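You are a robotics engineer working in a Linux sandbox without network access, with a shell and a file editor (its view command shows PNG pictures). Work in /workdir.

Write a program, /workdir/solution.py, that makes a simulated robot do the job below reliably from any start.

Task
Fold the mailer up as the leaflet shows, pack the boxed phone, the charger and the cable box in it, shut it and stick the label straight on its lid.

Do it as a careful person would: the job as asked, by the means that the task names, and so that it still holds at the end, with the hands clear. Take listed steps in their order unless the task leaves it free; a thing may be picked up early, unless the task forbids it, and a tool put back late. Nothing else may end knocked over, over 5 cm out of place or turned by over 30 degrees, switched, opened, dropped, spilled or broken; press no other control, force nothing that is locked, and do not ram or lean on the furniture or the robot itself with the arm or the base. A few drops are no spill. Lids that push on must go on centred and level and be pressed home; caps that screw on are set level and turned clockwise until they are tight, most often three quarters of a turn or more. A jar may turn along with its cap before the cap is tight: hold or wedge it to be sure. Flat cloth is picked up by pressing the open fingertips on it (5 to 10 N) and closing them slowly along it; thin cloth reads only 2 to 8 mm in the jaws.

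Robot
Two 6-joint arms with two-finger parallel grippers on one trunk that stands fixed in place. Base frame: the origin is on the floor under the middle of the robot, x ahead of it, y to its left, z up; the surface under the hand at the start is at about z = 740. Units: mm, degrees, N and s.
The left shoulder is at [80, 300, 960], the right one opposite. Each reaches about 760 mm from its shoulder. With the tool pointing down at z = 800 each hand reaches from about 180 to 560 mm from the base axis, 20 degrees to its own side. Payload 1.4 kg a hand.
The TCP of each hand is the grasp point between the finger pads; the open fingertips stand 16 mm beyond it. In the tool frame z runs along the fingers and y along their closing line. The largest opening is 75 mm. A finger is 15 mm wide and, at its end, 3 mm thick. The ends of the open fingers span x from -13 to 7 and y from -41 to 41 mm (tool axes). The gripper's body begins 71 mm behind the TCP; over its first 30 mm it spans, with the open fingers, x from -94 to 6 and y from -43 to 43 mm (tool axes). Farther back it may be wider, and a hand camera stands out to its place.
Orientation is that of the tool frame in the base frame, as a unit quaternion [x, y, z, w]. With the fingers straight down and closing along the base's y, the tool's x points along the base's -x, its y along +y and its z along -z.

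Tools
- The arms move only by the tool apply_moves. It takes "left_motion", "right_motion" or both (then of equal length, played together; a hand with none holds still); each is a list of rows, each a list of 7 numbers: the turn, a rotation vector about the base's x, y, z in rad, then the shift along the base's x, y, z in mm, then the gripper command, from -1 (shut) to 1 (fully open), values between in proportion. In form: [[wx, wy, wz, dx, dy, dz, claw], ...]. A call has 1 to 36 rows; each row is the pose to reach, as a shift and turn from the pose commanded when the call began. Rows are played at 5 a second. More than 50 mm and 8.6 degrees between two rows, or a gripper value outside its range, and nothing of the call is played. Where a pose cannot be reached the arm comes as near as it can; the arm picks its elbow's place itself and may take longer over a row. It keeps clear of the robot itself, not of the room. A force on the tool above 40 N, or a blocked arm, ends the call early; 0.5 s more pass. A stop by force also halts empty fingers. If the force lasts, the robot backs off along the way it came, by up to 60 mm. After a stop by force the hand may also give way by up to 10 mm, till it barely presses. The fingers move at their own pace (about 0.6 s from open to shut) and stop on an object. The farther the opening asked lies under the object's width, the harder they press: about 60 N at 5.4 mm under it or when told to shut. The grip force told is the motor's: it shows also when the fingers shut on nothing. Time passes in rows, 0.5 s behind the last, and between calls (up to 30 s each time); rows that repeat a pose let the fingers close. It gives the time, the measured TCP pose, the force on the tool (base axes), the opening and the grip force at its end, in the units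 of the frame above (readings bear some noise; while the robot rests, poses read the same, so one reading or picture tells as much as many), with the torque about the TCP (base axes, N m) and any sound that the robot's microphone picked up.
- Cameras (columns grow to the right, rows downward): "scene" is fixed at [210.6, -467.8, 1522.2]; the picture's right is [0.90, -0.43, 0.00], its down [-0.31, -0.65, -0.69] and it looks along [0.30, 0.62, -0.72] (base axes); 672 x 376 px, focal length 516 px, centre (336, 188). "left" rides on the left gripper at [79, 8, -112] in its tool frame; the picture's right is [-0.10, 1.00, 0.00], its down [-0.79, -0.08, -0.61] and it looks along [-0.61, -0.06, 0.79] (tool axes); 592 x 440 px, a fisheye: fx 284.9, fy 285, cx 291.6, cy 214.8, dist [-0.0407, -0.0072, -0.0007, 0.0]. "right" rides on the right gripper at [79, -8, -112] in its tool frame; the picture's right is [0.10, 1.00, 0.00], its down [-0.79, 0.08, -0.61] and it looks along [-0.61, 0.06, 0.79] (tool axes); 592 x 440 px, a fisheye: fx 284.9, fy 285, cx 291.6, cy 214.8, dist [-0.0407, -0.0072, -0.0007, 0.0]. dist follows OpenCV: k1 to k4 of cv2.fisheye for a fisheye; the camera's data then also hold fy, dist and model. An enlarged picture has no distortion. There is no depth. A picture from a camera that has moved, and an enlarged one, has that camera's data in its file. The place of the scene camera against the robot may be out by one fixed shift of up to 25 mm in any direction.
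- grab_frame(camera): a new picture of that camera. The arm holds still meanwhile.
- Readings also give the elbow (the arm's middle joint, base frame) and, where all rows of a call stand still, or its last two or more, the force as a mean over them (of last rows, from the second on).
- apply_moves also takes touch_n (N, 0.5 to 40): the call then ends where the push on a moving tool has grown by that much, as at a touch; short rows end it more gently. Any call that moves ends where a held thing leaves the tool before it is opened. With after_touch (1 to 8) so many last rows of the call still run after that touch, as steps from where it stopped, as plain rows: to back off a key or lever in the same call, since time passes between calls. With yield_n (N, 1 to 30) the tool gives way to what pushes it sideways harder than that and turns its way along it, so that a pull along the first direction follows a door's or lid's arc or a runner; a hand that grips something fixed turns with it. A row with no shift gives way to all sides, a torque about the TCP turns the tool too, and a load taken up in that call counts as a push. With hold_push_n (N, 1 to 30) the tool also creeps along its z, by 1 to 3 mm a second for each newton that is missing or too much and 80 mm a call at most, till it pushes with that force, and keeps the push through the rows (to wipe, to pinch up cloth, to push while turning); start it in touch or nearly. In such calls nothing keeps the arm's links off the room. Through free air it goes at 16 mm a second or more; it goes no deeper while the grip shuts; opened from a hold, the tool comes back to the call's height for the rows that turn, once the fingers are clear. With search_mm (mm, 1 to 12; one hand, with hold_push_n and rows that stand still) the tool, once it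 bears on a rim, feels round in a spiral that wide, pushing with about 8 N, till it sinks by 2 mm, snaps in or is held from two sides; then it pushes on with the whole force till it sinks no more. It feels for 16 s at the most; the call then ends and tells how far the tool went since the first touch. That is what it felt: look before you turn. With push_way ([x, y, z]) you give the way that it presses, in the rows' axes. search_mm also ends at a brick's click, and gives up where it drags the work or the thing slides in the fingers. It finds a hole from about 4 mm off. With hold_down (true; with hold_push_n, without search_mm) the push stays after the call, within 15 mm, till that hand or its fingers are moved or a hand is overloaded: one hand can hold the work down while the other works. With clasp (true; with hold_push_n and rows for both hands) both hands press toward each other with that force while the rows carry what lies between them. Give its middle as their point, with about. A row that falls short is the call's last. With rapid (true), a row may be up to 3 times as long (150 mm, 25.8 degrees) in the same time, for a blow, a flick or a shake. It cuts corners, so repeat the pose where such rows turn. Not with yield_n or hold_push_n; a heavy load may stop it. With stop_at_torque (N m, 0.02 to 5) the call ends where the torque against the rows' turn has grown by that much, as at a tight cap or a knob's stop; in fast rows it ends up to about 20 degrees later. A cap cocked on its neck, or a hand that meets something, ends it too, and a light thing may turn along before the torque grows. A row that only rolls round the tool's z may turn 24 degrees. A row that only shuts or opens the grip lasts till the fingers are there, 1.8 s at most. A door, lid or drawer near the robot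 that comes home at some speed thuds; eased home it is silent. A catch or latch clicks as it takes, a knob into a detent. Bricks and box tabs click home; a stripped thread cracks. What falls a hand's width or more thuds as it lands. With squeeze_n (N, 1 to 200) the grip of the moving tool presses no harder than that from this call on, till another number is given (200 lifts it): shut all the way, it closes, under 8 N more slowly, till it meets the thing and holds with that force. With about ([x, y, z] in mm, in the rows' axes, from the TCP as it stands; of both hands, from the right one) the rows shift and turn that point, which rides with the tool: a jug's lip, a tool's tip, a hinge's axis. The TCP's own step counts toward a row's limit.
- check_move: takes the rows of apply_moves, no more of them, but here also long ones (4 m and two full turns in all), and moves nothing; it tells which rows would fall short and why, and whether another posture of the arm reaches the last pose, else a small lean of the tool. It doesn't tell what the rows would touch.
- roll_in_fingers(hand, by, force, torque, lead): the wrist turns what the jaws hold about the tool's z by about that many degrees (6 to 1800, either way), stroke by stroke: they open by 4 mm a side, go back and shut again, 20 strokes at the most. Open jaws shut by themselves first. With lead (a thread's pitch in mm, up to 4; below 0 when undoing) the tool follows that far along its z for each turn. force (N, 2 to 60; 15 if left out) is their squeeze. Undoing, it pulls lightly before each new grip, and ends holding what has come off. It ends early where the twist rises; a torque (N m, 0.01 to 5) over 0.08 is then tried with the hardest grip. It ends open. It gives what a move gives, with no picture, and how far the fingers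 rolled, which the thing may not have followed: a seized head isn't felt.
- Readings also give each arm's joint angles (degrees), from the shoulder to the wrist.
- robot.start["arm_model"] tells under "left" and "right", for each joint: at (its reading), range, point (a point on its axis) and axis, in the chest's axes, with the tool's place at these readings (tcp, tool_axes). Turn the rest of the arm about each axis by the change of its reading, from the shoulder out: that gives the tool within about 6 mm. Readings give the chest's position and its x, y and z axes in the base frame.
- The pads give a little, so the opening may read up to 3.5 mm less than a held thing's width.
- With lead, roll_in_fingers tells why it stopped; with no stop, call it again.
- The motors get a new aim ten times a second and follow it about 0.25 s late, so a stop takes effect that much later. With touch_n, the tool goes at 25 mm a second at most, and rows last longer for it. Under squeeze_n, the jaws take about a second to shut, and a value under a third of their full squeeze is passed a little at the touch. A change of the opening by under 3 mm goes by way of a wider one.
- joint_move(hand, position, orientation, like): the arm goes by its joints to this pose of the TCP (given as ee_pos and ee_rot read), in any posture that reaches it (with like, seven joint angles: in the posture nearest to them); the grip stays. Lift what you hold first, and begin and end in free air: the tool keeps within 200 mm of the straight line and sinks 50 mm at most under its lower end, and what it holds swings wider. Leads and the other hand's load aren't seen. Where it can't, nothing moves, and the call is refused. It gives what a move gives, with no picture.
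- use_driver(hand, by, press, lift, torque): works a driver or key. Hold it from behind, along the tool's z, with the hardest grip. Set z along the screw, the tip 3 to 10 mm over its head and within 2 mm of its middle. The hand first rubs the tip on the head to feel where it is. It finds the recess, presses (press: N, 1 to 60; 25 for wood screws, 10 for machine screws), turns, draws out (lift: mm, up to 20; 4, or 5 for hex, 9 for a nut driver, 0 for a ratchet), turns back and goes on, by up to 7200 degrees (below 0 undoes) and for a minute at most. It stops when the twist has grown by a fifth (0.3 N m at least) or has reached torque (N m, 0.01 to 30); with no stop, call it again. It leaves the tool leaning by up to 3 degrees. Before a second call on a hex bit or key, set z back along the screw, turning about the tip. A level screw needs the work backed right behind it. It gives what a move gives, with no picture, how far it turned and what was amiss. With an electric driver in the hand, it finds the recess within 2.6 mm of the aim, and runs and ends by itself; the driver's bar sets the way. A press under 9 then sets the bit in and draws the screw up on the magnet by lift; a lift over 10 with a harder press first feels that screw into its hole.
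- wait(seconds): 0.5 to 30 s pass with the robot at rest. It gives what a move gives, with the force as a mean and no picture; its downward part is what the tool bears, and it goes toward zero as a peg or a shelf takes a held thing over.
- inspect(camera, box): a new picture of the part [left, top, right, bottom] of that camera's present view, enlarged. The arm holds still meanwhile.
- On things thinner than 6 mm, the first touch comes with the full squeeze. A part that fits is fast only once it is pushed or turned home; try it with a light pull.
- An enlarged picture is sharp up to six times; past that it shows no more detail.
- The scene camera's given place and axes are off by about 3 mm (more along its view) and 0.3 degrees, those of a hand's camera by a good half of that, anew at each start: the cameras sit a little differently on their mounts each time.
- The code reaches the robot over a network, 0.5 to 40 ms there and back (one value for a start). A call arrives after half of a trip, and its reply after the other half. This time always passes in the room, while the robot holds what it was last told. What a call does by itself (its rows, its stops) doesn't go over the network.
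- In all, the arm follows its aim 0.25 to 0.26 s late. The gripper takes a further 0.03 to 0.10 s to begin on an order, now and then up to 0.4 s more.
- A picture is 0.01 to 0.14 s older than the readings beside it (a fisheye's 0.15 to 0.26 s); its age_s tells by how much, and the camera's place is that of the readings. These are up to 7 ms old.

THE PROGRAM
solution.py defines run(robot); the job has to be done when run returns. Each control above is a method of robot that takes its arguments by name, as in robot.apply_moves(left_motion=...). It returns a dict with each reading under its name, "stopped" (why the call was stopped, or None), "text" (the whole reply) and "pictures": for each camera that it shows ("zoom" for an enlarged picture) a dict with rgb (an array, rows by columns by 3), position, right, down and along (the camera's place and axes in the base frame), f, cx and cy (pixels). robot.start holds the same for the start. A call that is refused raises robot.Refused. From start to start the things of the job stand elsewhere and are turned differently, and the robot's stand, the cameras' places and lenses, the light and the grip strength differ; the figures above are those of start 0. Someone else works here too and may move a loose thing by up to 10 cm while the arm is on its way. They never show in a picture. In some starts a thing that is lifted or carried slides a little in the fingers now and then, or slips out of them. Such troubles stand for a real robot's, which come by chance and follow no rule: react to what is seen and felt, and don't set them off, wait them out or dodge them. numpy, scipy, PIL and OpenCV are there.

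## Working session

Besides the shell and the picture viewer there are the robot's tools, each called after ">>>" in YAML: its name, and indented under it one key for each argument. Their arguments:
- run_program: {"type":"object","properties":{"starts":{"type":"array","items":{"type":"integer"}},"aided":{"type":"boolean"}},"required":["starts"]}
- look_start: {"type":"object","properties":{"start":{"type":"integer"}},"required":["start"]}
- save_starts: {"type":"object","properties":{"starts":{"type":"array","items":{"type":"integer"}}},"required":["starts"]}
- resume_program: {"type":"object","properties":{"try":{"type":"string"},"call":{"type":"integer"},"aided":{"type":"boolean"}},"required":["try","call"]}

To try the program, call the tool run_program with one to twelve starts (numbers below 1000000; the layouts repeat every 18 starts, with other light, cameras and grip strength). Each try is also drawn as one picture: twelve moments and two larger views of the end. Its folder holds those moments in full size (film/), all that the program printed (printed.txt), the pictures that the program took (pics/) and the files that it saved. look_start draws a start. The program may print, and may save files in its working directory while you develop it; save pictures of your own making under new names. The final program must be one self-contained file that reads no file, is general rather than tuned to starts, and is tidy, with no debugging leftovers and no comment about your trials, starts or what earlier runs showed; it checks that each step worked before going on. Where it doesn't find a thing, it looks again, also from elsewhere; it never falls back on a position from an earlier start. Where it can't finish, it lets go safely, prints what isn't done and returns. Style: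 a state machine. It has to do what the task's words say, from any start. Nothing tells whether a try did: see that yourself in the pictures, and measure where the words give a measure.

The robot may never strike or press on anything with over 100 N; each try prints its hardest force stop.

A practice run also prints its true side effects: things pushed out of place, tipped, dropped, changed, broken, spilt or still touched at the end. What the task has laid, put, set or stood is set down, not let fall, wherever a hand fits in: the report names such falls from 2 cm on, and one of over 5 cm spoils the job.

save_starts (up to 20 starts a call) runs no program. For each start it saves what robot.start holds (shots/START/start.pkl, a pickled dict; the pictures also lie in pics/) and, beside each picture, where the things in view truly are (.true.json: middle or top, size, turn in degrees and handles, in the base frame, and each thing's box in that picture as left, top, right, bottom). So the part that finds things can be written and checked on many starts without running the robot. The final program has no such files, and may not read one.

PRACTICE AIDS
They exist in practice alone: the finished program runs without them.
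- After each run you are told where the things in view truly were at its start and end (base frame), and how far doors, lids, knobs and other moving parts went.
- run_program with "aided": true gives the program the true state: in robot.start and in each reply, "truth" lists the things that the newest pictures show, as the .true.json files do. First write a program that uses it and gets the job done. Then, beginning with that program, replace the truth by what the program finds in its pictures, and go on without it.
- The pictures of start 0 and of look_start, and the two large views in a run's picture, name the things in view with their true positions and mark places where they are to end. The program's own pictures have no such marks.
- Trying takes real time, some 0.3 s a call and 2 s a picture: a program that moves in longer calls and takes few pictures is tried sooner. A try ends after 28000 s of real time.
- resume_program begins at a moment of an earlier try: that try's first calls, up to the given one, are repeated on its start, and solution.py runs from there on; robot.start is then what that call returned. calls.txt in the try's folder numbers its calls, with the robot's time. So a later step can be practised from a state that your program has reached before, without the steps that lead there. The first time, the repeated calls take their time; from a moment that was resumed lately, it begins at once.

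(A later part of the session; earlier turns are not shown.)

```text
truly, at the start (base frame, mm): mailer middle [318.0, 62.0, 741.0], turned -132.0 degrees; boxed phone middle [343.0, 277.0, 750.0], turned -75.0 degrees; mailer inside top [321.0, 60.0, 743.0], turned -132.0 degrees; charger middle [567.0, 153.0, 753.0], turned 17.0 degrees; cable box middle [552.0, 239.0, 749.0], turned 54.0 degrees; label middle [305.0, -404.0, 815.0], turned -71.0 degrees; mailer right back ear middle [302.0, -83.0, 741.0], turned to 0.0 degrees (shut 90.0, open 0.0); mailer right lid wing middle [374.0, -133.0, 741.0], turned to 0.0 degrees (shut 90.0, open 0.0); mailer right outer wall middle [233.0, -31.0, 741.0], turned to -0.0 degrees (shut 90.0, open 0.0); mailer right wall top middle [211.0, -55.0, 741.0], turned to 0.0 degrees (shut 90.0, open 0.0); mailer back wall middle [383.0, 4.0, 741.0], turned to -0.0 degrees (shut 90.0, open 0.0); mailer right inner wall middle [189.0, -79.0, 741.0], turned to 0.0 degrees (shut 90.0, open 0.0); mailer lid middle [446.0, -54.0, 741.0], turned to -0.0 degrees (shut 90.0, open 0.0); mailer left front ear middle [334.0, 208.0, 741.0], turned to -0.0 degrees (shut 90.0, open 0.0); mailer tuck flap middle [506.0, -109.0, 741.0], turned to -0.0 degrees (shut 90.0, open 0.0); mailer right front ear middle [175.0, 33.0, 741.0], turned to -0.0 degrees (shut 90.0, open 0.0)
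truly, at the end (base frame, mm): mailer middle [418.0, 85.0, 755.0], turned -151.0 degrees; boxed phone middle [308.0, 391.0, 750.0], turned -25.0 degrees; mailer inside top [420.0, 82.0, 757.0], turned -151.0 degrees; charger middle [588.0, 72.0, 753.0], turned -14.0 degrees; cable box middle [623.0, 147.0, 749.0], turned 134.0 degrees; label middle [305.0, -404.0, 815.0], turned -71.0 degrees; mailer tuck flap middle [401.0, 116.0, 942.0], turned to 9.0 degrees (shut 90.0, open 0.0); mailer lid middle [421.0, 80.0, 872.0], turned to 2.3 degrees (shut 90.0, open 0.0); mailer left lid wing middle [514.0, 133.0, 873.0], turned to 0.1 degrees (shut 90.0, open 0.0); mailer right lid wing middle [334.0, 22.0, 877.0], turned to -25.8 degrees (shut 90.0, open 0.0); mailer right back ear middle [339.0, -15.0, 796.0], turned to -11.3 degrees (shut 90.0, open 0.0); mailer back wall middle [439.0, 47.0, 795.0], turned to 101.4 degrees (shut 90.0, open 0.0); mailer front wall middle [376.0, 159.0, 742.0], turned to 13.5 degrees (shut 90.0, open 0.0); mailer left back ear middle [543.0, 104.0, 794.0], turned to -0.9 degrees (shut 90.0, open 0.0); mailer right outer wall middle [308.0, 24.0, 759.0], turned to 8.6 degrees (shut 90.0, open 0.0); mailer left outer wall middle [528.0, 147.0, 756.0], turned to 0.9 degrees (shut 90.0, open 0.0)
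truly, parts that move: mailer right back ear turns from 90 (shut) to 0 (open) degrees: 0 at the start, -14.6 to 0.1 on the way, -11.3 at the end; mailer right lid wing turns from 90 (shut) to 0 (open) degrees: 0 at the start, -25.8 to 0.2 on the way, -25.8 at the end; mailer right outer wall turns from 90 (shut) to 0 (open) degrees: -0 at the start, -0 to 8.8 on the way, 8.6 at the end; mailer right wall top turns from 90 (shut) to 0 (open) degrees: 0 at the start, 0 to 0.1 on the way, 0.1 at the end; mailer back wall turns from 90 (shut) to 0 (open) degrees: -0 at the start, -0 to 142.4 on the way, 101.4 at the end; mailer right inner wall turns from 90 (shut) to 0 (open) degrees: 0 at the start, 0 to 0 on the way, 0 at the end; mailer lid turns from 90 (shut) to 0 (open) degrees: -0 at the start, -13.8 to 15 on the way, 2.3 at the end; mailer left front ear turns from 90 (shut) to 0 (open) degrees: -0 at the start, -0 to 1.2 on the way, 1.1 at the end
raise_front: beR=-11 wingR=-26 outerR=9 back=101 lid=2 flap=

start 4: the program ran to its end; ended at 1031 s after 521 calls; force stops 0; side effects: none; picture: runs/090_start4/film.png
truly, at the start (base frame, mm): mailer middle [271.0, -47.0, 741.0], turned -96.0 degrees; boxed phone middle [274.0, 269.0, 750.0], turned 97.0 degrees; mailer inside top [275.0, -47.0, 743.0], turned -96.0 degrees; charger middle [521.0, 208.0, 753.0], turned -2.0 degrees; cable box middle [400.0, 229.0, 749.0], turned 46.0 degrees; label middle [356.0, -353.0, 815.0], turned -58.0 degrees; mailer back wall middle [357.0, -56.0, 741.0], turned to -0.0 degrees (shut 90.0, open 0.0); mailer right back ear middle [343.0, -174.0, 741.0], turned to 0.0 degrees (shut 90.0, open 0.0); mailer right outer wall middle [257.0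, -172.0, 741.0], turned to -0.0 degrees (shut 90.0, open 0.0); mailer left inner wall middle [292.0, 143.0, 741.0], turned to 0.0 degrees (shut 90.0, open 0.0); mailer lid middle [442.0, -66.0, 741.0], turned to -0.0 degrees (shut 90.0, open 0.0); mailer left wall top middle [288.0, 111.0, 741.0], turned to 0.0 degrees (shut 90.0, open 0.0); mailer right wall top middle [253.0, -205.0, 741.0], turned to 0.0 degrees (shut 90.0, open 0.0); mailer right lid wing middle [431.0, -172.0, 741.0], turned to 0.0 degrees (shut 90.0, open 0.0); mailer front wall middle [184.0, -37.0, 741.0], turned to 0.0 degrees (shut 90.0, open 0.0); mailer left outer wall middle [285.0, 79.0, 741.0], turned to -0.0 degrees (shut 90.0, open 0.0)
truly, at the end (base frame, mm): mailer middle [356.0, -31.0, 741.0], turned -84.0 degrees; boxed phone middle [274.0, 269.0, 750.0], turned 97.0 degrees; mailer inside top [360.0, -30.0, 743.0], turned -84.0 degrees; charger middle [521.0, 208.0, 753.0], turned -2.0 degrees; cable box middle [410.0, 239.0, 749.0], turned 57.0 degrees; mailer right wall top middle [366.0, -123.0, 801.0], turned to 79.1 degrees (shut 90.0, open 0.0); mailer right front ear middle [332.0, -127.0, 771.0], turned to 89.5 degrees (shut 90.0, open 0.0); mailer right inner wall middle [365.0, -120.0, 773.0], turned to 100.1 degrees (shut 90.0, open 0.0); mailer right outer wall middle [366.0, -127.0, 771.0], turned to 89.6 degrees (shut 90.0, open 0.0); mailer front wall middle [297.0, -36.0, 771.0], turned to 86.7 degrees (shut 90.0, open 0.0); mailer right back ear middle [400.0, -120.0, 771.0], turned to 89.5 degrees (shut 90.0, open 0.0); mailer left wall top middle [347.0, 62.0, 801.0], turned to 78.0 degrees (shut 90.0, open 0.0); mailer left lid wing middle [428.0, 84.0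, 853.0], turned to 0.0 degrees (shut 90.0, open 0.0); mailer right lid wing middle [449.0, -129.0, 853.0], turned to 0.1 degrees (shut 90.0, open 0.0); mailer lid middle [438.0, -22.0, 852.0], turned to -17.4 degrees (shut 90.0, open 0.0); mailer tuck flap middle [463.0, -20.0, 930.0], turned to 11.1 degrees (shut 90.0, open 0.0)
truly, parts that move: mailer back wall turns from 90 (shut) to 0 (open) degrees: -0 at the start, -0 to 140.8 on the way, 83.8 at the end; mailer right back ear turns from 90 (shut) to 0 (open) degrees: 0 at the start, -27.9 to 152.6 on the way, 89.5 at the end; mailer right outer wall turns from 90 (shut) to 0 (open) degrees: -0 at the start, -0 to 90.4 on the way, 89.6 at the end; mailer left inner wall turns from 90 (shut) to 0 (open) degrees: 0 at the start, 0 to 111.8 on the way, 101.2 at the end; mailer lid turns from 90 (shut) to 0 (open) degrees: -0 at the start, -40 to 13.8 on the way, -17.4 at the end; mailer left wall top turns from 90 (shut) to 0 (open) degrees: 0 at the start, 0 to 97.4 on the way, 78 at the end; mailer right wall top turns from 90 (shut) to 0 (open) degrees: 0 at the start, 0 to 89.7 on the way, 79.1 at the end; mailer right lid wing turns from 90 (shut) to 0 (open) degrees: 0 at the start, 0 to 0.3 on the way, 0.1 at the end
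make_side L: back=84 innerL=101 lid=-17 topL=78 front=87 out

start 5: the program ran to its end; ended at 728 s after 359 calls; force stops 0; side effects: wm box right side is still touched; wm box right roll is still touched; wm box right inner is still touched; picture: runs/090_start5/film.png
truly, at the start (base frame, mm): mailer middle [356.0, -121.0, 741.0], turned -56.0 degrees; boxed phone middle [360.0, 223.0, 750.0], turned -17.0 degrees; mailer inside top [359.0, -119.0, 743.0], turned -56.0 degrees; charger middle [453.0, 218.0, 753.0], turned -36.0 degrees; cable box middle [599.0, 233.0, 749.0], turned 107.0 degrees; label middle [353.0, -408.0, 815.0], turned -115.0 degrees; mailer front wall middle [284.0, -169.0, 741.0], turned to 0.0 degrees (shut 90.0, open 0.0); mailer left front ear middle [219.0, -69.0, 741.0], turned to -0.0 degrees (shut 90.0, open 0.0); mailer left outer wall middle [286.0, -16.0, 741.0], turned to -0.0 degrees (shut 90.0, open 0.0); mailer back wall middle [429.0, -73.0, 741.0], turned to -0.0 degrees (shut 90.0, open 0.0); mailer right front ear middle [350.0, -267.0, 741.0], turned to -0.0 degrees (shut 90.0, open 0.0); mailer right outer wall middle [426.0, -226.0, 741.0], turned to -0.0 degrees (shut 90.0, open 0.0); mailer left wall top middle [268.0, 12.0, 741.0], turned to 0.0 degrees (shut 90.0, open 0.0); mailer left back ear middle [362.0, 25.0, 741.0], turned to 0.0 degrees (shut 90.0, open 0.0); mailer right wall top middle [444.0, -253.0, 741.0], turned to 0.0 degrees (shut 90.0, open 0.0); mailer left inner wall middle [250.0, 39.0, 741.0], turned to 0.0 degrees (shut 90.0, open 0.0)
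truly, at the end (base frame, mm): mailer middle [448.0, -73.0, 834.0], turned -142.0 degrees; boxed phone middle [360.0, 223.0, 750.0], turned -17.0 degrees; mailer inside top [451.0, -75.0, 836.0], turned -142.0 degrees; charger middle [453.0, 218.0, 753.0], turned -36.0 degrees; cable box middle [599.0, 233.0, 749.0], turned 107.0 degrees; label middle [353.0, -408.0, 815.0], turned -115.0 degrees; mailer right front ear middle [363.0, -89.0, 892.0], turned to 88.4 degrees (shut 90.0, open 0.0); mailer right outer wall middle [364.0, -135.0, 898.0], turned to 31.5 degrees (shut 90.0, open 0.0); mailer right wall top middle [347.0, -143.0, 925.0], turned to -1.5 degrees (shut 90.0, open 0.0); mailer right inner wall middle [354.0, -128.0, 950.0], turned to 72.0 degrees (shut 90.0, open 0.0); mailer right back ear middle [411.0, -139.0, 910.0], turned to 85.5 degrees (shut 90.0, open 0.0); mailer front wall middle [412.0, -18.0, 847.0], turned to 86.0 degrees (shut 90.0, open 0.0); mailer right lid wing middle [455.0, -154.0, 994.0], turned to 0.1 degrees (shut 90.0, open 0.0); mailer back wall middle [496.0, -104.0, 874.0], turned to 79.1 degrees (shut 90.0, open 0.0); mailer lid middle [531.0, -94.0, 949.0], turned to -18.9 degrees (shut 90.0, open 0.0); mailer left front ear middle [494.0, 50.0, 796.0], turned to -8.1 degrees (shut 90.0, open 0.0)
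truly, parts that move: mailer front wall turns from 90 (shut) to 0 (open) degrees: 0 at the start, 0 to 145.5 on the way, 86 at the end; mailer left front ear turns from 90 (shut) to 0 (open) degrees: -0 at the start, -20.4 to 0.5 on the way, -8.1 at the end; mailer left outer wall turns from 90 (shut) to 0 (open) degrees: -0 at the start, -0 to 7.7 on the way, 3.7 at the end; mailer back wall turns from 90 (shut) to 0 (open) degrees: -0 at the start, -0 to 148.3 on the way, 79.1 at the end; mailer right front ear turns from 90 (shut) to 0 (open) degrees: -0 at the start, -20.4 to 149.5 on the way, 88.4 at the end; mailer right outer wall turns from 90 (shut) to 0 (open) degrees: -0 at the start, -0 to 90.5 on the way, 31.5 at the end; mailer left wall top turns from 90 (shut) to 0 (open) degrees: 0 at the start, 0 to 3.1 on the way, 3.1 at the end; mailer left back ear turns from 90 (shut) to 0 (open) degrees: 0 at the start, -27.9 to 0.1 on the way, -10.3 at the end
make_side R: front=86 feL=-8 outerL=4 back=79 feR=88 outerR=

start 7: the program ran to its end; ended at 757 s after 366 calls; force stops 0; side effects: wm box left roll is still touched; wm box left inner is still touched; picture: runs/090_start7/film.png
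truly, at the start (base frame, mm): mailer middle [420.0, 78.0, 741.0], turned -104.0 degrees; boxed phone middle [340.0, 339.0, 750.0], turned -106.0 degrees; mailer inside top [424.0, 77.0, 743.0], turned -104.0 degrees; charger middle [632.0, 227.0, 753.0], turned 16.0 degrees; cable box middle [687.0, 337.0, 749.0], turned -115.0 degrees; label middle [510.0, -187.0, 815.0], turned -118.0 degrees; mailer right front ear middle [308.0, -15.0, 741.0], turned to -0.0 degrees (shut 90.0, open 0.0); mailer left front ear middle [367.0, 214.0, 741.0], turned to -0.0 degrees (shut 90.0, open 0.0); mailer right wall top middle [381.0, -76.0, 741.0], turned to 0.0 degrees (shut 90.0, open 0.0); mailer right outer wall middle [389.0, -44.0, 741.0], turned to -0.0 degrees (shut 90.0, open 0.0); mailer right inner wall middle [373.0, -107.0, 741.0], turned to 0.0 degrees (shut 90.0, open 0.0); mailer front wall middle [336.0, 100.0, 741.0], turned to 0.0 degrees (shut 90.0, open 0.0); mailer left outer wall middle [452.0, 200.0, 741.0], turned to -0.0 degrees (shut 90.0, open 0.0); mailer left wall top middle [460.0, 232.0, 741.0], turned to 0.0 degrees (shut 90.0, open 0.0); mailer left inner wall middle [468.0, 263.0, 741.0], turned to 0.0 degrees (shut 90.0, open 0.0); mailer right back ear middle [474.0, -58.0, 741.0], turned to 0.0 degrees (shut 90.0, open 0.0)
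truly, at the end (base frame, mm): mailer middle [496.0, 78.0, 824.0], turned -69.0 degrees; boxed phone middle [340.0, 339.0, 750.0], turned -106.0 degrees; mailer inside top [499.0, 78.0, 827.0], turned -69.0 degrees; charger middle [632.0, 227.0, 753.0], turned 16.0 degrees; cable box middle [687.0, 337.0, 749.0], turned -115.0 degrees; label middle [510.0, -187.0, 815.0], turned -118.0 degrees; mailer left inner wall middle [428.0, 172.0, 943.0], turned to -6.9 degrees (shut 90.0, open 0.0); mailer left wall top middle [441.0, 159.0, 917.0], turned to -23.3 degrees (shut 90.0, open 0.0); mailer left outer wall middle [453.0, 160.0, 886.0], turned to 67.4 degrees (shut 90.0, open 0.0); mailer left front ear middle [424.0, 139.0, 872.0], turned to 85.3 degrees (shut 90.0, open 0.0); mailer left back ear middle [493.0, 154.0, 901.0], turned to 86.4 degrees (shut 90.0, open 0.0); mailer front wall middle [434.0, 52.0, 829.0], turned to 83.5 degrees (shut 90.0, open 0.0); mailer left lid wing middle [527.0, 146.0, 989.0], turned to -0.1 degrees (shut 90.0, open 0.0); mailer back wall middle [549.0, 79.0, 872.0], turned to 75.3 degrees (shut 90.0, open 0.0); mailer lid middle [563.0, 53.0, 951.0], turned to -14.7 degrees (shut 90.0, open 0.0); mailer right front ear middle [474.0, -51.0, 786.0], turned to -0.2 degrees (shut 90.0, open 0.0)
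truly, parts that move: mailer right front ear turns from 90 (shut) to 0 (open) degrees: -0 at the start, -13.7 to 0.1 on the way, -0.2 at the end; mailer left front ear turns from 90 (shut) to 0 (open) degrees: -0 at the start, -13.7 to 146.7 on the way, 85.3 at the end; mailer right wall top turns from 90 (shut) to 0 (open) degrees: 0 at the start, -0.1 to 6.4 on the way, 1.1 at the end; mailer right outer wall turns from 90 (shut) to 0 (open) degrees: -0 at the start, -0 to 2.4 on the way, 2.1 at the end; mailer right inner wall turns from 90 (shut) to 0 (open) degrees: 0 at the start, 0 to 1 on the way, 1 at the end; mailer front wall turns from 90 (shut) to 0 (open) degrees: 0 at the start, 0 to 142.9 on the way, 83.5 at the end; mailer left outer wall turns from 90 (shut) to 0 (open) degrees: -0 at the start, -0 to 90.4 on the way, 67.4 at the end; mailer left wall top turns from 90 (shut) to 0 (open) degrees: 0 at the start, -23.3 to 77.5 on the way, -23.3 at the end
make_side L: feL=85 outerR=2 front=84 outerL=67 topL=-23 inn

start 9: the program ran to its end; ended at 892 s after 451 calls; force stops 0; side effects: none; picture: runs/090_start9/film.png
truly, at the start (base frame, mm): mailer middle [514.0, 127.0, 741.0], turned 69.0 degrees; boxed phone middle [287.0, 347.0, 750.0], turned -106.0 degrees; mailer inside top [510.0, 129.0, 743.0], turned 69.0 degrees; charger middle [438.0, 386.0, 753.0], turned -54.0 degrees; cable box middle [720.0, 365.0, 749.0], turned 127.0 degrees; label middle [255.0, -258.0, 815.0], turned -81.0 degrees; mailer left lid wing middle [313.0, 91.0, 741.0], turned to 0.0 degrees (shut 90.0, open 0.0); mailer left back ear middle [391.0, 48.0, 741.0], turned to 0.0 degrees (shut 90.0, open 0.0); mailer left inner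 wall middle [444.0, -51.0, 741.0], turned to 0.0 degrees (shut 90.0, open 0.0); mailer left wall top middle [456.0, -21.0, 741.0], turned to 0.0 degrees (shut 90.0, open 0.0); label feeder middle [295.0, -251.0, 777.0], turned -81.0 degrees; mailer left outer wall middle [468.0, 10.0, 741.0], turned to -0.0 degrees (shut 90.0, open 0.0); mailer tuck flap middle [277.0, 220.0, 741.0], turned to -0.0 degrees (shut 90.0, open 0.0); mailer right lid wing middle [391.0, 290.0, 741.0], turned to 0.0 degrees (shut 90.0, open 0.0); mailer lid middle [353.0, 190.0, 741.0], turned to -0.0 degrees (shut 90.0, open 0.0); mailer back wall middle [432.0, 159.0, 741.0], turned to -0.0 degrees (shut 90.0, open 0.0)
truly, at the end (base frame, mm): mailer middle [414.0, 66.0, 741.0], turned -88.0 degrees; boxed phone middle [288.0, 371.0, 750.0], turned -99.0 degrees; mailer inside top [418.0, 66.0, 743.0], turned -88.0 degrees; charger middle [438.0, 386.0, 753.0], turned -54.0 degrees; cable box middle [720.0, 365.0, 749.0], turned 127.0 degrees; label middle [255.0, -258.0, 815.0], turned -81.0 degrees; mailer left inner wall middle [410.0, 180.0, 814.0], turned to 65.1 degrees (shut 90.0, open 0.0); mailer left wall top middle [410.0, 200.0, 791.0], turned to 20.5 degrees (shut 90.0, open 0.0); mailer left front ear middle [376.0, 161.0, 772.0], turned to 83.0 degrees (shut 90.0, open 0.0); mailer left outer wall middle [410.0, 181.0, 765.0], turned to 51.1 degrees (shut 90.0, open 0.0); mailer left back ear middle [453.0, 161.0, 776.0], turned to 86.2 degrees (shut 90.0, open 0.0); mailer lid middle [520.0, 69.0, 844.0], turned to -15.7 degrees (shut 90.0, open 0.0); mailer left lid wing middle [518.0, 175.0, 845.0], turned to 0.1 degrees (shut 90.0, open 0.0); mailer front wall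 middle [354.0, 64.0, 771.0], turned to 85.4 degrees (shut 90.0, open 0.0); mailer back wall middle [480.0, 68.0, 770.0], turned to 72.2 degrees (shut 90.0, open 0.0); mailer tuck flap middle [560.0, 70.0, 915.0], turned to 12.1 degrees (shut 90.0, open 0.0)
truly, parts that move: mailer left lid wing turns from 90 (shut) to 0 (open) degrees: 0 at the start, 0 to 0.3 on the way, 0.1 at the end; mailer left back ear turns from 90 (shut) to 0 (open) degrees: 0 at the start, -18.5 to 161.7 on the way, 86.2 at the end; mailer left inner wall turns from 90 (shut) to 0 (open) degrees: 0 at the start, 0 to 113.5 on the way, 65.1 at the end; mailer left wall top turns from 90 (shut) to 0 (open) degrees: 0 at the start, 0 to 78 on the way, 20.5 at the end; mailer left outer wall turns from 90 (shut) to 0 (open) degrees: -0 at the start, -0 to 90.5 on the way, 51.1 at the end; mailer tuck flap turns from 90 (shut) to 0 (open) degrees: -0 at the start, -0 to 56.6 on the way, 12.1 at the end; mailer right lid wing turns from 90 (shut) to 0 (open) degrees: 0 at the start, 0 to 0.3 on the way, 0.2 at the end; mailer lid turns from 90 (shut) to 0 (open) degrees: -0 at the start, -34.7 to 14.2 on the way, -15.7 at the end
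make_side L: beL=86 innerL=65 topL=20 outerL=51 flap=12 lid=

start 10: the program ran to its end; ended at 768 s after 371 calls; force stops 0; side effects: wm box flap is still touched; wm box front is still touched; picture: runs/090_start10/film.png
truly, at the start (base frame, mm): mailer middle [359.0, -2.0, 741.0], turned -91.0 degrees; boxed phone middle [293.0, 288.0, 750.0], turned -84.0 degrees; mailer inside top [363.0, -2.0, 743.0], turned -91.0 degrees; charger middle [450.0, 286.0, 753.0], turned 91.0 degrees; cable box middle [505.0, 185.0, 749.0], turned 11.0 degrees; label middle [465.0, -295.0, 815.0], turned -103.0 degrees; mailer right outer wall middle [357.0, -128.0, 741.0], turned to -0.0 degrees (shut 90.0, open 0.0); mailer left inner wall middle [363.0, 190.0, 741.0], turned to 0.0 degrees (shut 90.0, open 0.0); mailer right front ear middle [272.0, -118.0, 741.0], turned to -0.0 degrees (shut 90.0, open 0.0); mailer right wall top middle [357.0, -160.0, 741.0], turned to 0.0 degrees (shut 90.0, open 0.0); mailer left wall top middle [362.0, 157.0, 741.0], turned to 0.0 degrees (shut 90.0, open 0.0); mailer front wall middle [273.0, 0.0, 741.0], turned to 0.0 degrees (shut 90.0, open 0.0); mailer right inner wall middle [356.0, -193.0, 741.0], turned to 0.0 degrees (shut 90.0, open 0.0); mailer left outer wall middle [362.0, 124.0, 741.0], turned to -0.0 degrees (shut 90.0, open 0.0); mailer left front ear middle [276.0, 118.0, 741.0], turned to -0.0 degrees (shut 90.0, open 0.0); mailer right back ear middle [443.0, -121.0, 741.0], turned to 0.0 degrees (shut 90.0, open 0.0)
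truly, at the end (base frame, mm): mailer middle [431.0, 122.0, 882.0], turned -170.0 degrees; boxed phone middle [293.0, 288.0, 750.0], turned -84.0 degrees; mailer inside top [432.0, 118.0, 881.0], turned -170.0 degrees; charger middle [450.0, 286.0, 753.0], turned 91.0 degrees; cable box middle [634.0, 153.0, 749.0], turned 20.0 degrees; label middle [465.0, -295.0, 815.0], turned -103.0 degrees; mailer front wall middle [459.0, 164.0, 921.0], turned to 90.9 degrees (shut 90.0, open 0.0); mailer tuck flap middle [502.0, -103.0, 917.0], turned to 1.8 degrees (shut 90.0, open 0.0); mailer right lid wing middle [390.0, -46.0, 965.0], turned to 0.3 degrees (shut 90.0, open 0.0); mailer lid middle [469.0, -31.0, 894.0], turned to -1.3 degrees (shut 90.0, open 0.0); mailer back wall middle [435.0, 43.0, 870.0], turned to 50.5 degrees (shut 90.0, open 0.0); mailer right front ear middle [385.0, 129.0, 973.0], turned to 88.5 degrees (shut 90.0, open 0.0); mailer left front ear middle [546.0, 180.0, 843.0], turned to -1.3 degrees (shut 90.0, open 0.0); mailer right back ear middle [378.0, 45.0, 950.0], turned to 86.6 degrees (shut 90.0, open 0.0); mailer left outer wall middle [526.0, 138.0, 800.0], turned to 2.6 degrees (shut 90.0, open 0.0); mailer right outer wall middle [340.0, 105.0, 967.0], turned to 6.1 degrees (shut 90.0, open 0.0)
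truly, parts that move: mailer right outer wall turns from 90 (shut) to 0 (open) degrees: -0 at the start, -0.1 to 22.9 on the way, 6.1 at the end; mailer left inner wall turns from 90 (shut) to 0 (open) degrees: 0 at the start, 0 to 1.9 on the way, 1.9 at the end; mailer right front ear turns from 90 (shut) to 0 (open) degrees: -0 at the start, -8.5 to 149.1 on the way, 88.5 at the end; mailer right wall top turns from 90 (shut) to 0 (open) degrees: 0 at the start, 0 to 29.4 on the way, 23.7 at the end; mailer left wall top turns from 90 (shut) to 0 (open) degrees: 0 at the start, 0 to 6.5 on the way, 2.1 at the end; mailer front wall turns from 90 (shut) to 0 (open) degrees: 0 at the start, 0 to 140.5 on the way, 90.9 at the end; mailer right inner wall turns from 90 (shut) to 0 (open) degrees: 0 at the start, -0.9 to 13.3 on the way, -0.9 at the end; mailer left outer wall turns from 90 (shut) to 0 (open) degrees: -0 at the start, -0.1 to 2.6 on the way, 2.6 at the end
crimp_back: outerR=6 innerL=2 feR=88 topR=24 topL=2 front=91

start 12: the program ran to its end; ended at 616 s after 303 calls; force stops 2, the hardest at 40 N; side effects: none; picture: runs/090_start12/film.png
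truly, at the start (base frame, mm): mailer middle [263.0, 167.0, 741.0], turned -84.0 degrees; boxed phone middle [473.0, 369.0, 750.0], turned -78.0 degrees; mailer inside top [267.0, 167.0, 743.0], turned -84.0 degrees; charger middle [415.0, 500.0, 753.0], turned 158.0 degrees; cable box middle [643.0, 395.0, 749.0], turned 166.0 degrees; label middle [227.0, -164.0, 815.0], turned -118.0 degrees; mailer right outer wall middle [276.0, 42.0, 741.0], turned to -0.0 degrees (shut 90.0, open 0.0); mailer right wall top middle [279.0, 9.0, 741.0], turned to 0.0 degrees (shut 90.0, open 0.0); mailer right inner wall middle [282.0, -23.0, 741.0], turned to 0.0 degrees (shut 90.0, open 0.0); mailer left back ear middle [337.0, 293.0, 741.0], turned to 0.0 degrees (shut 90.0, open 0.0); mailer right front ear middle [190.0, 41.0, 741.0], turned to -0.0 degrees (shut 90.0, open 0.0); mailer left inner wall middle [244.0, 357.0, 741.0], turned to 0.0 degrees (shut 90.0, open 0.0); mailer right back ear middle [360.0, 58.0, 741.0], turned to 0.0 degrees (shut 90.0, open 0.0); mailer left wall top middle [248.0, 325.0, 741.0], turned to 0.0 degrees (shut 90.0, open 0.0); mailer left outer wall middle [251.0, 292.0, 741.0], turned to -0.0 degrees (shut 90.0, open 0.0); mailer left lid wing middle [425.0, 290.0, 741.0], turned to 0.0 degrees (shut 90.0, open 0.0)
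truly, at the end (base frame, mm): mailer middle [366.0, 105.0, 741.0], turned -86.0 degrees; boxed phone middle [473.0, 369.0, 750.0], turned -78.0 degrees; mailer inside top [370.0, 105.0, 743.0], turned -86.0 degrees; charger middle [415.0, 500.0, 753.0], turned 158.0 degrees; cable box middle [643.0, 395.0, 749.0], turned 166.0 degrees; label middle [227.0, -164.0, 815.0], turned -118.0 degrees; mailer right lid wing middle [465.0, 4.0, 851.0], turned to 0.3 degrees (shut 90.0, open 0.0); mailer left front ear middle [298.0, 219.0, 769.0], turned to -0.7 degrees (shut 90.0, open 0.0); mailer right back ear middle [409.0, 14.0, 774.0], turned to 88.6 degrees (shut 90.0, open 0.0); mailer front wall middle [305.0, 101.0, 770.0], turned to 82.4 degrees (shut 90.0, open 0.0); mailer left outer wall middle [358.0, 231.0, 742.0], turned to 0.1 degrees (shut 90.0, open 0.0); mailer right outer wall middle [374.0, -21.0, 742.0], turned to 0.1 degrees (shut 90.0, open 0.0); mailer right wall top middle [376.0, -53.0, 742.0], turned to 0.1 degrees (shut 90.0, open 0.0); mailer right inner wall middle [378.0, -86.0, 742.0], turned to -0.0 degrees (shut 90.0, open 0.0); mailer left wall top middle [356.0, 264.0, 742.0], turned to -0.0 degrees (shut 90.0, open 0.0); mailer lid middle [458.0, 111.0, 850.0], turned to -15.9 degrees (shut 90.0, open 0.0)
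truly, parts that move: mailer right outer wall turns from 90 (shut) to 0 (open) degrees: -0 at the start, -0 to 0.8 on the way, 0.1 at the end; mailer right wall top turns from 90 (shut) to 0 (open) degrees: 0 at the start, -0.1 to 0.2 on the way, 0.1 at the end; mailer right inner wall turns from 90 (shut) to 0 (open) degrees: 0 at the start, 0 to 0 on the way, -0 at the end; mailer left back ear turns from 90 (shut) to 0 (open) degrees: 0 at the start, -22.3 to 0.1 on the way, -8.4 at the end; mailer right front ear turns from 90 (shut) to 0 (open) degrees: -0 at the start, -6.7 to 149.2 on the way, 87.7 at the end; mailer left inner wall turns from 90 (shut) to 0 (open) degrees: 0 at the start, 0 to 0 on the way, -0 at the end; mailer right back ear turns from 90 (shut) to 0 (open) degrees: 0 at the start, -8.6 to 150.8 on the way, 88.6 at the end; mailer left wall top turns from 90 (shut) to 0 (open) degrees: 0 at the start, 0 to 0 on the way, -0 at the end
make_side R: the move was stopped in row 5 (right hand): the

start 14: the program ran to its end; ended at 688 s after 340 calls; force stops 0; side effects: wm box right side is still touched; wm box right roll is still touched; wm box right inner is still touched; picture: runs/090_start14/film.png
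truly, at the start (base frame, mm): mailer middle [352.0, -63.0, 741.0], turned 14.0 degrees; boxed phone middle [299.0, 326.0, 750.0], turned -86.0 degrees; mailer inside top [351.0, -59.0, 743.0], turned 14.0 degrees; charger middle [501.0, 255.0, 753.0], turned -21.0 degrees; cable box middle [525.0, 396.0, 749.0], turned -116.0 degrees; label middle [224.0, -308.0, 815.0], turned -119.0 degrees; mailer front wall middle [373.0, -147.0, 741.0], turned to 0.0 degrees (shut 90.0, open 0.0); mailer left outer wall middle [229.0, -93.0, 741.0], turned to -0.0 degrees (shut 90.0, open 0.0); mailer left front ear middle [257.0, -174.0, 741.0], turned to -0.0 degrees (shut 90.0, open 0.0); mailer left wall top middle [198.0, -101.0, 741.0], turned to -0.0 degrees (shut 90.0, open 0.0); mailer tuck flap middle [291.0, 184.0, 741.0], turned to -0.0 degrees (shut 90.0, open 0.0); mailer back wall middle [331.0, 22.0, 741.0], turned to -0.0 degrees (shut 90.0, open 0.0); mailer left back ear middle [216.0, -8.0, 741.0], turned to 0.0 degrees (shut 90.0, open 0.0); mailer left inner wall middle [166.0, -108.0, 741.0], turned to 0.0 degrees (shut 90.0, open 0.0); mailer right front ear middle [487.0, -117.0, 741.0], turned to -0.0 degrees (shut 90.0, open 0.0); mailer lid middle [310.0, 105.0, 741.0], turned to -0.0 degrees (shut 90.0, open 0.0)
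truly, at the end (base frame, mm): mailer middle [435.0, -9.0, 853.0], turned -114.0 degrees; boxed phone middle [299.0, 326.0, 750.0], turned -86.0 degrees; mailer inside top [439.0, -9.0, 855.0], turned -114.0 degrees; charger middle [501.0, 255.0, 753.0], turned -21.0 degrees; cable box middle [525.0, 396.0, 749.0], turned -116.0 degrees; label middle [224.0, -308.0, 815.0], turned -119.0 degrees; mailer right front ear middle [368.0, -53.0, 922.0], turned to 89.4 degrees (shut 90.0, open 0.0); mailer right outer wall middle [393.0, -93.0, 929.0], turned to 37.5 degrees (shut 90.0, open 0.0); mailer right wall top middle [384.0, -103.0, 960.0], turned to 5.7 degrees (shut 90.0, open 0.0); mailer right inner wall middle [390.0, -78.0, 976.0], turned to 79.3 degrees (shut 90.0, open 0.0); mailer right back ear middle [437.0, -78.0, 935.0], turned to 86.2 degrees (shut 90.0, open 0.0); mailer front wall middle [378.0, 27.0, 868.0], turned to 80.9 degrees (shut 90.0, open 0.0); mailer back wall middle [495.0, -13.0, 888.0], turned to 79.5 degrees (shut 90.0, open 0.0); mailer lid middle [527.0, 18.0, 959.0], turned to -17.9 degrees (shut 90.0, open 0.0); mailer right lid wing middle [490.0, -66.0, 1014.0], turned to -0.3 degrees (shut 90.0, open 0.0); mailer left front ear middle [420.0, 119.0, 807.0], turned to 0.2 degrees (shut 90.0, open 0.0)
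truly, parts that move: mailer front wall turns from 90 (shut) to 0 (open) degrees: 0 at the start, 0 to 141.6 on the way, 80.9 at the end; mailer left outer wall turns from 90 (shut) to 0 (open) degrees: -0 at the start, -0 to 2.7 on the way, 2.3 at the end; mailer left front ear turns from 90 (shut) to 0 (open) degrees: -0 at the start, -10.9 to 0.3 on the way, 0.2 at the end; mailer left wall top turns from 90 (shut) to 0 (open) degrees: -0 at the start, -0 to 9 on the way, 3.1 at the end; mailer tuck flap turns from 90 (shut) to 0 (open) degrees: -0 at the start, -0 to 56.3 on the way, 13.1 at the end; mailer back wall turns from 90 (shut) to 0 (open) degrees: -0 at the start, -0.1 to 145.5 on the way, 79.5 at the end; mailer left back ear turns from 90 (shut) to 0 (open) degrees: 0 at the start, -7.8 to 0.1 on the way, -7.7 at the end; mailer left inner wall turns from 90 (shut) to 0 (open) degrees: 0 at the start, 0 to 0 on the way, 0 at the end
make_side R: front=81 outerL=2 topL=3 flap=13 back=80 beL=-8

start 16: the program ran to its end; ended at 306 s after 155 calls; force stops 0; side effects: none; picture: runs/090_start16/film.png
truly, at the start (base frame, mm): mailer middle [467.0, 133.0, 741.0], turned -100.0 degrees; boxed phone middle [614.0, 490.0, 750.0], turned -148.0 degrees; mailer inside top [471.0, 132.0, 743.0], turned -100.0 degrees; charger middle [382.0, 364.0, 753.0], turned -105.0 degrees; cable box middle [728.0, 330.0, 749.0], turned 109.0 degrees; label middle [566.0, -164.0, 815.0], turned -86.0 degrees; mailer left front ear middle [403.0, 264.0, 741.0], turned to -0.0 degrees (shut 90.0, open 0.0); mailer right front ear middle [362.0, 31.0, 741.0], turned to -0.0 degrees (shut 90.0, open 0.0); mailer front wall middle [382.0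, 148.0, 741.0], turned to 0.0 degrees (shut 90.0, open 0.0); mailer right inner wall middle [434.0, -55.0, 741.0], turned to 0.0 degrees (shut 90.0, open 0.0); mailer left outer wall middle [489.0, 257.0, 741.0], turned to -0.0 degrees (shut 90.0, open 0.0); mailer right wall top middle [440.0, -24.0, 741.0], turned to 0.0 degrees (shut 90.0, open 0.0); mailer left wall top middle [494.0, 289.0, 741.0], turned to 0.0 degrees (shut 90.0, open 0.0); mailer right outer wall middle [446.0, 9.0, 741.0], turned to -0.0 degrees (shut 90.0, open 0.0); mailer left inner wall middle [500.0, 321.0, 741.0], turned to 0.0 degrees (shut 90.0, open 0.0); mailer left back ear middle [572.0, 235.0, 741.0], turned to 0.0 degrees (shut 90.0, open 0.0)
truly, at the end (base frame, mm): mailer middle [423.0, 100.0, 741.0], turned -106.0 degrees; boxed phone middle [614.0, 490.0, 750.0], turned -148.0 degrees; mailer inside top [427.0, 99.0, 743.0], turned -106.0 degrees; charger middle [382.0, 364.0, 753.0], turned -105.0 degrees; cable box middle [728.0, 330.0, 749.0], turned 109.0 degrees; label middle [566.0, -164.0, 815.0], turned -86.0 degrees; mailer left front ear middle [374.0, 238.0, 742.0], turned to 0.2 degrees (shut 90.0, open 0.0); mailer tuck flap middle [543.0, 66.0, 924.0], turned to 22.3 degrees (shut 90.0, open 0.0); mailer right lid wing middle [494.0, -31.0, 847.0], turned to 0.3 degrees (shut 90.0, open 0.0); mailer lid middle [523.0, 71.0, 847.0], turned to 3.7 degrees (shut 90.0, open 0.0); mailer front wall middle [340.0, 124.0, 742.0], turned to 0.2 degrees (shut 90.0, open 0.0); mailer left outer wall middle [458.0, 221.0, 742.0], turned to 0.2 degrees (shut 90.0, open 0.0); mailer left wall top middle [467.0, 253.0, 742.0], turned to 0.1 degrees (shut 90.0, open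 0.0); mailer left inner wall middle [476.0, 284.0, 742.0], turned to -0.0 degrees (shut 90.0, open 0.0); mailer right back ear middle [457.0, -33.0, 767.0], turned to 0.1 degrees (shut 90.0, open 0.0); mailer back wall middle [491.0, 81.0, 768.0], turned to 64.3 degrees (shut 90.0, open 0.0)
truly, parts that move: mailer left front ear turns from 90 (shut) to 0 (open) degrees: -0 at the start, -0 to 0.2 on the way, 0.2 at the end; mailer right front ear turns from 90 (shut) to 0 (open) degrees: -0 at the start, -0 to 0.5 on the way, 0.5 at the end; mailer front wall turns from 90 (shut) to 0 (open) degrees: 0 at the start, 0 to 0.2 on the way, 0.2 at the end; mailer right inner wall turns from 90 (shut) to 0 (open) degrees: 0 at the start, 0 to 0 on the way, -0 at the end; mailer left outer wall turns from 90 (shut) to 0 (open) degrees: -0 at the start, -0 to 0.2 on the way, 0.2 at the end; mailer right wall top turns from 90 (shut) to 0 (open) degrees: 0 at the start, 0 to 0.4 on the way, 0.3 at the end; mailer left wall top turns from 90 (shut) to 0 (open) degrees: 0 at the start, 0 to 0.1 on the way, 0.1 at the end; mailer right outer wall turns from 90 (shut) to 0 (open) degrees: -0 at the start, -0 to 0.4 on the way, 0 at the end
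lift_front: the mailer cannot be slid from where it is
```

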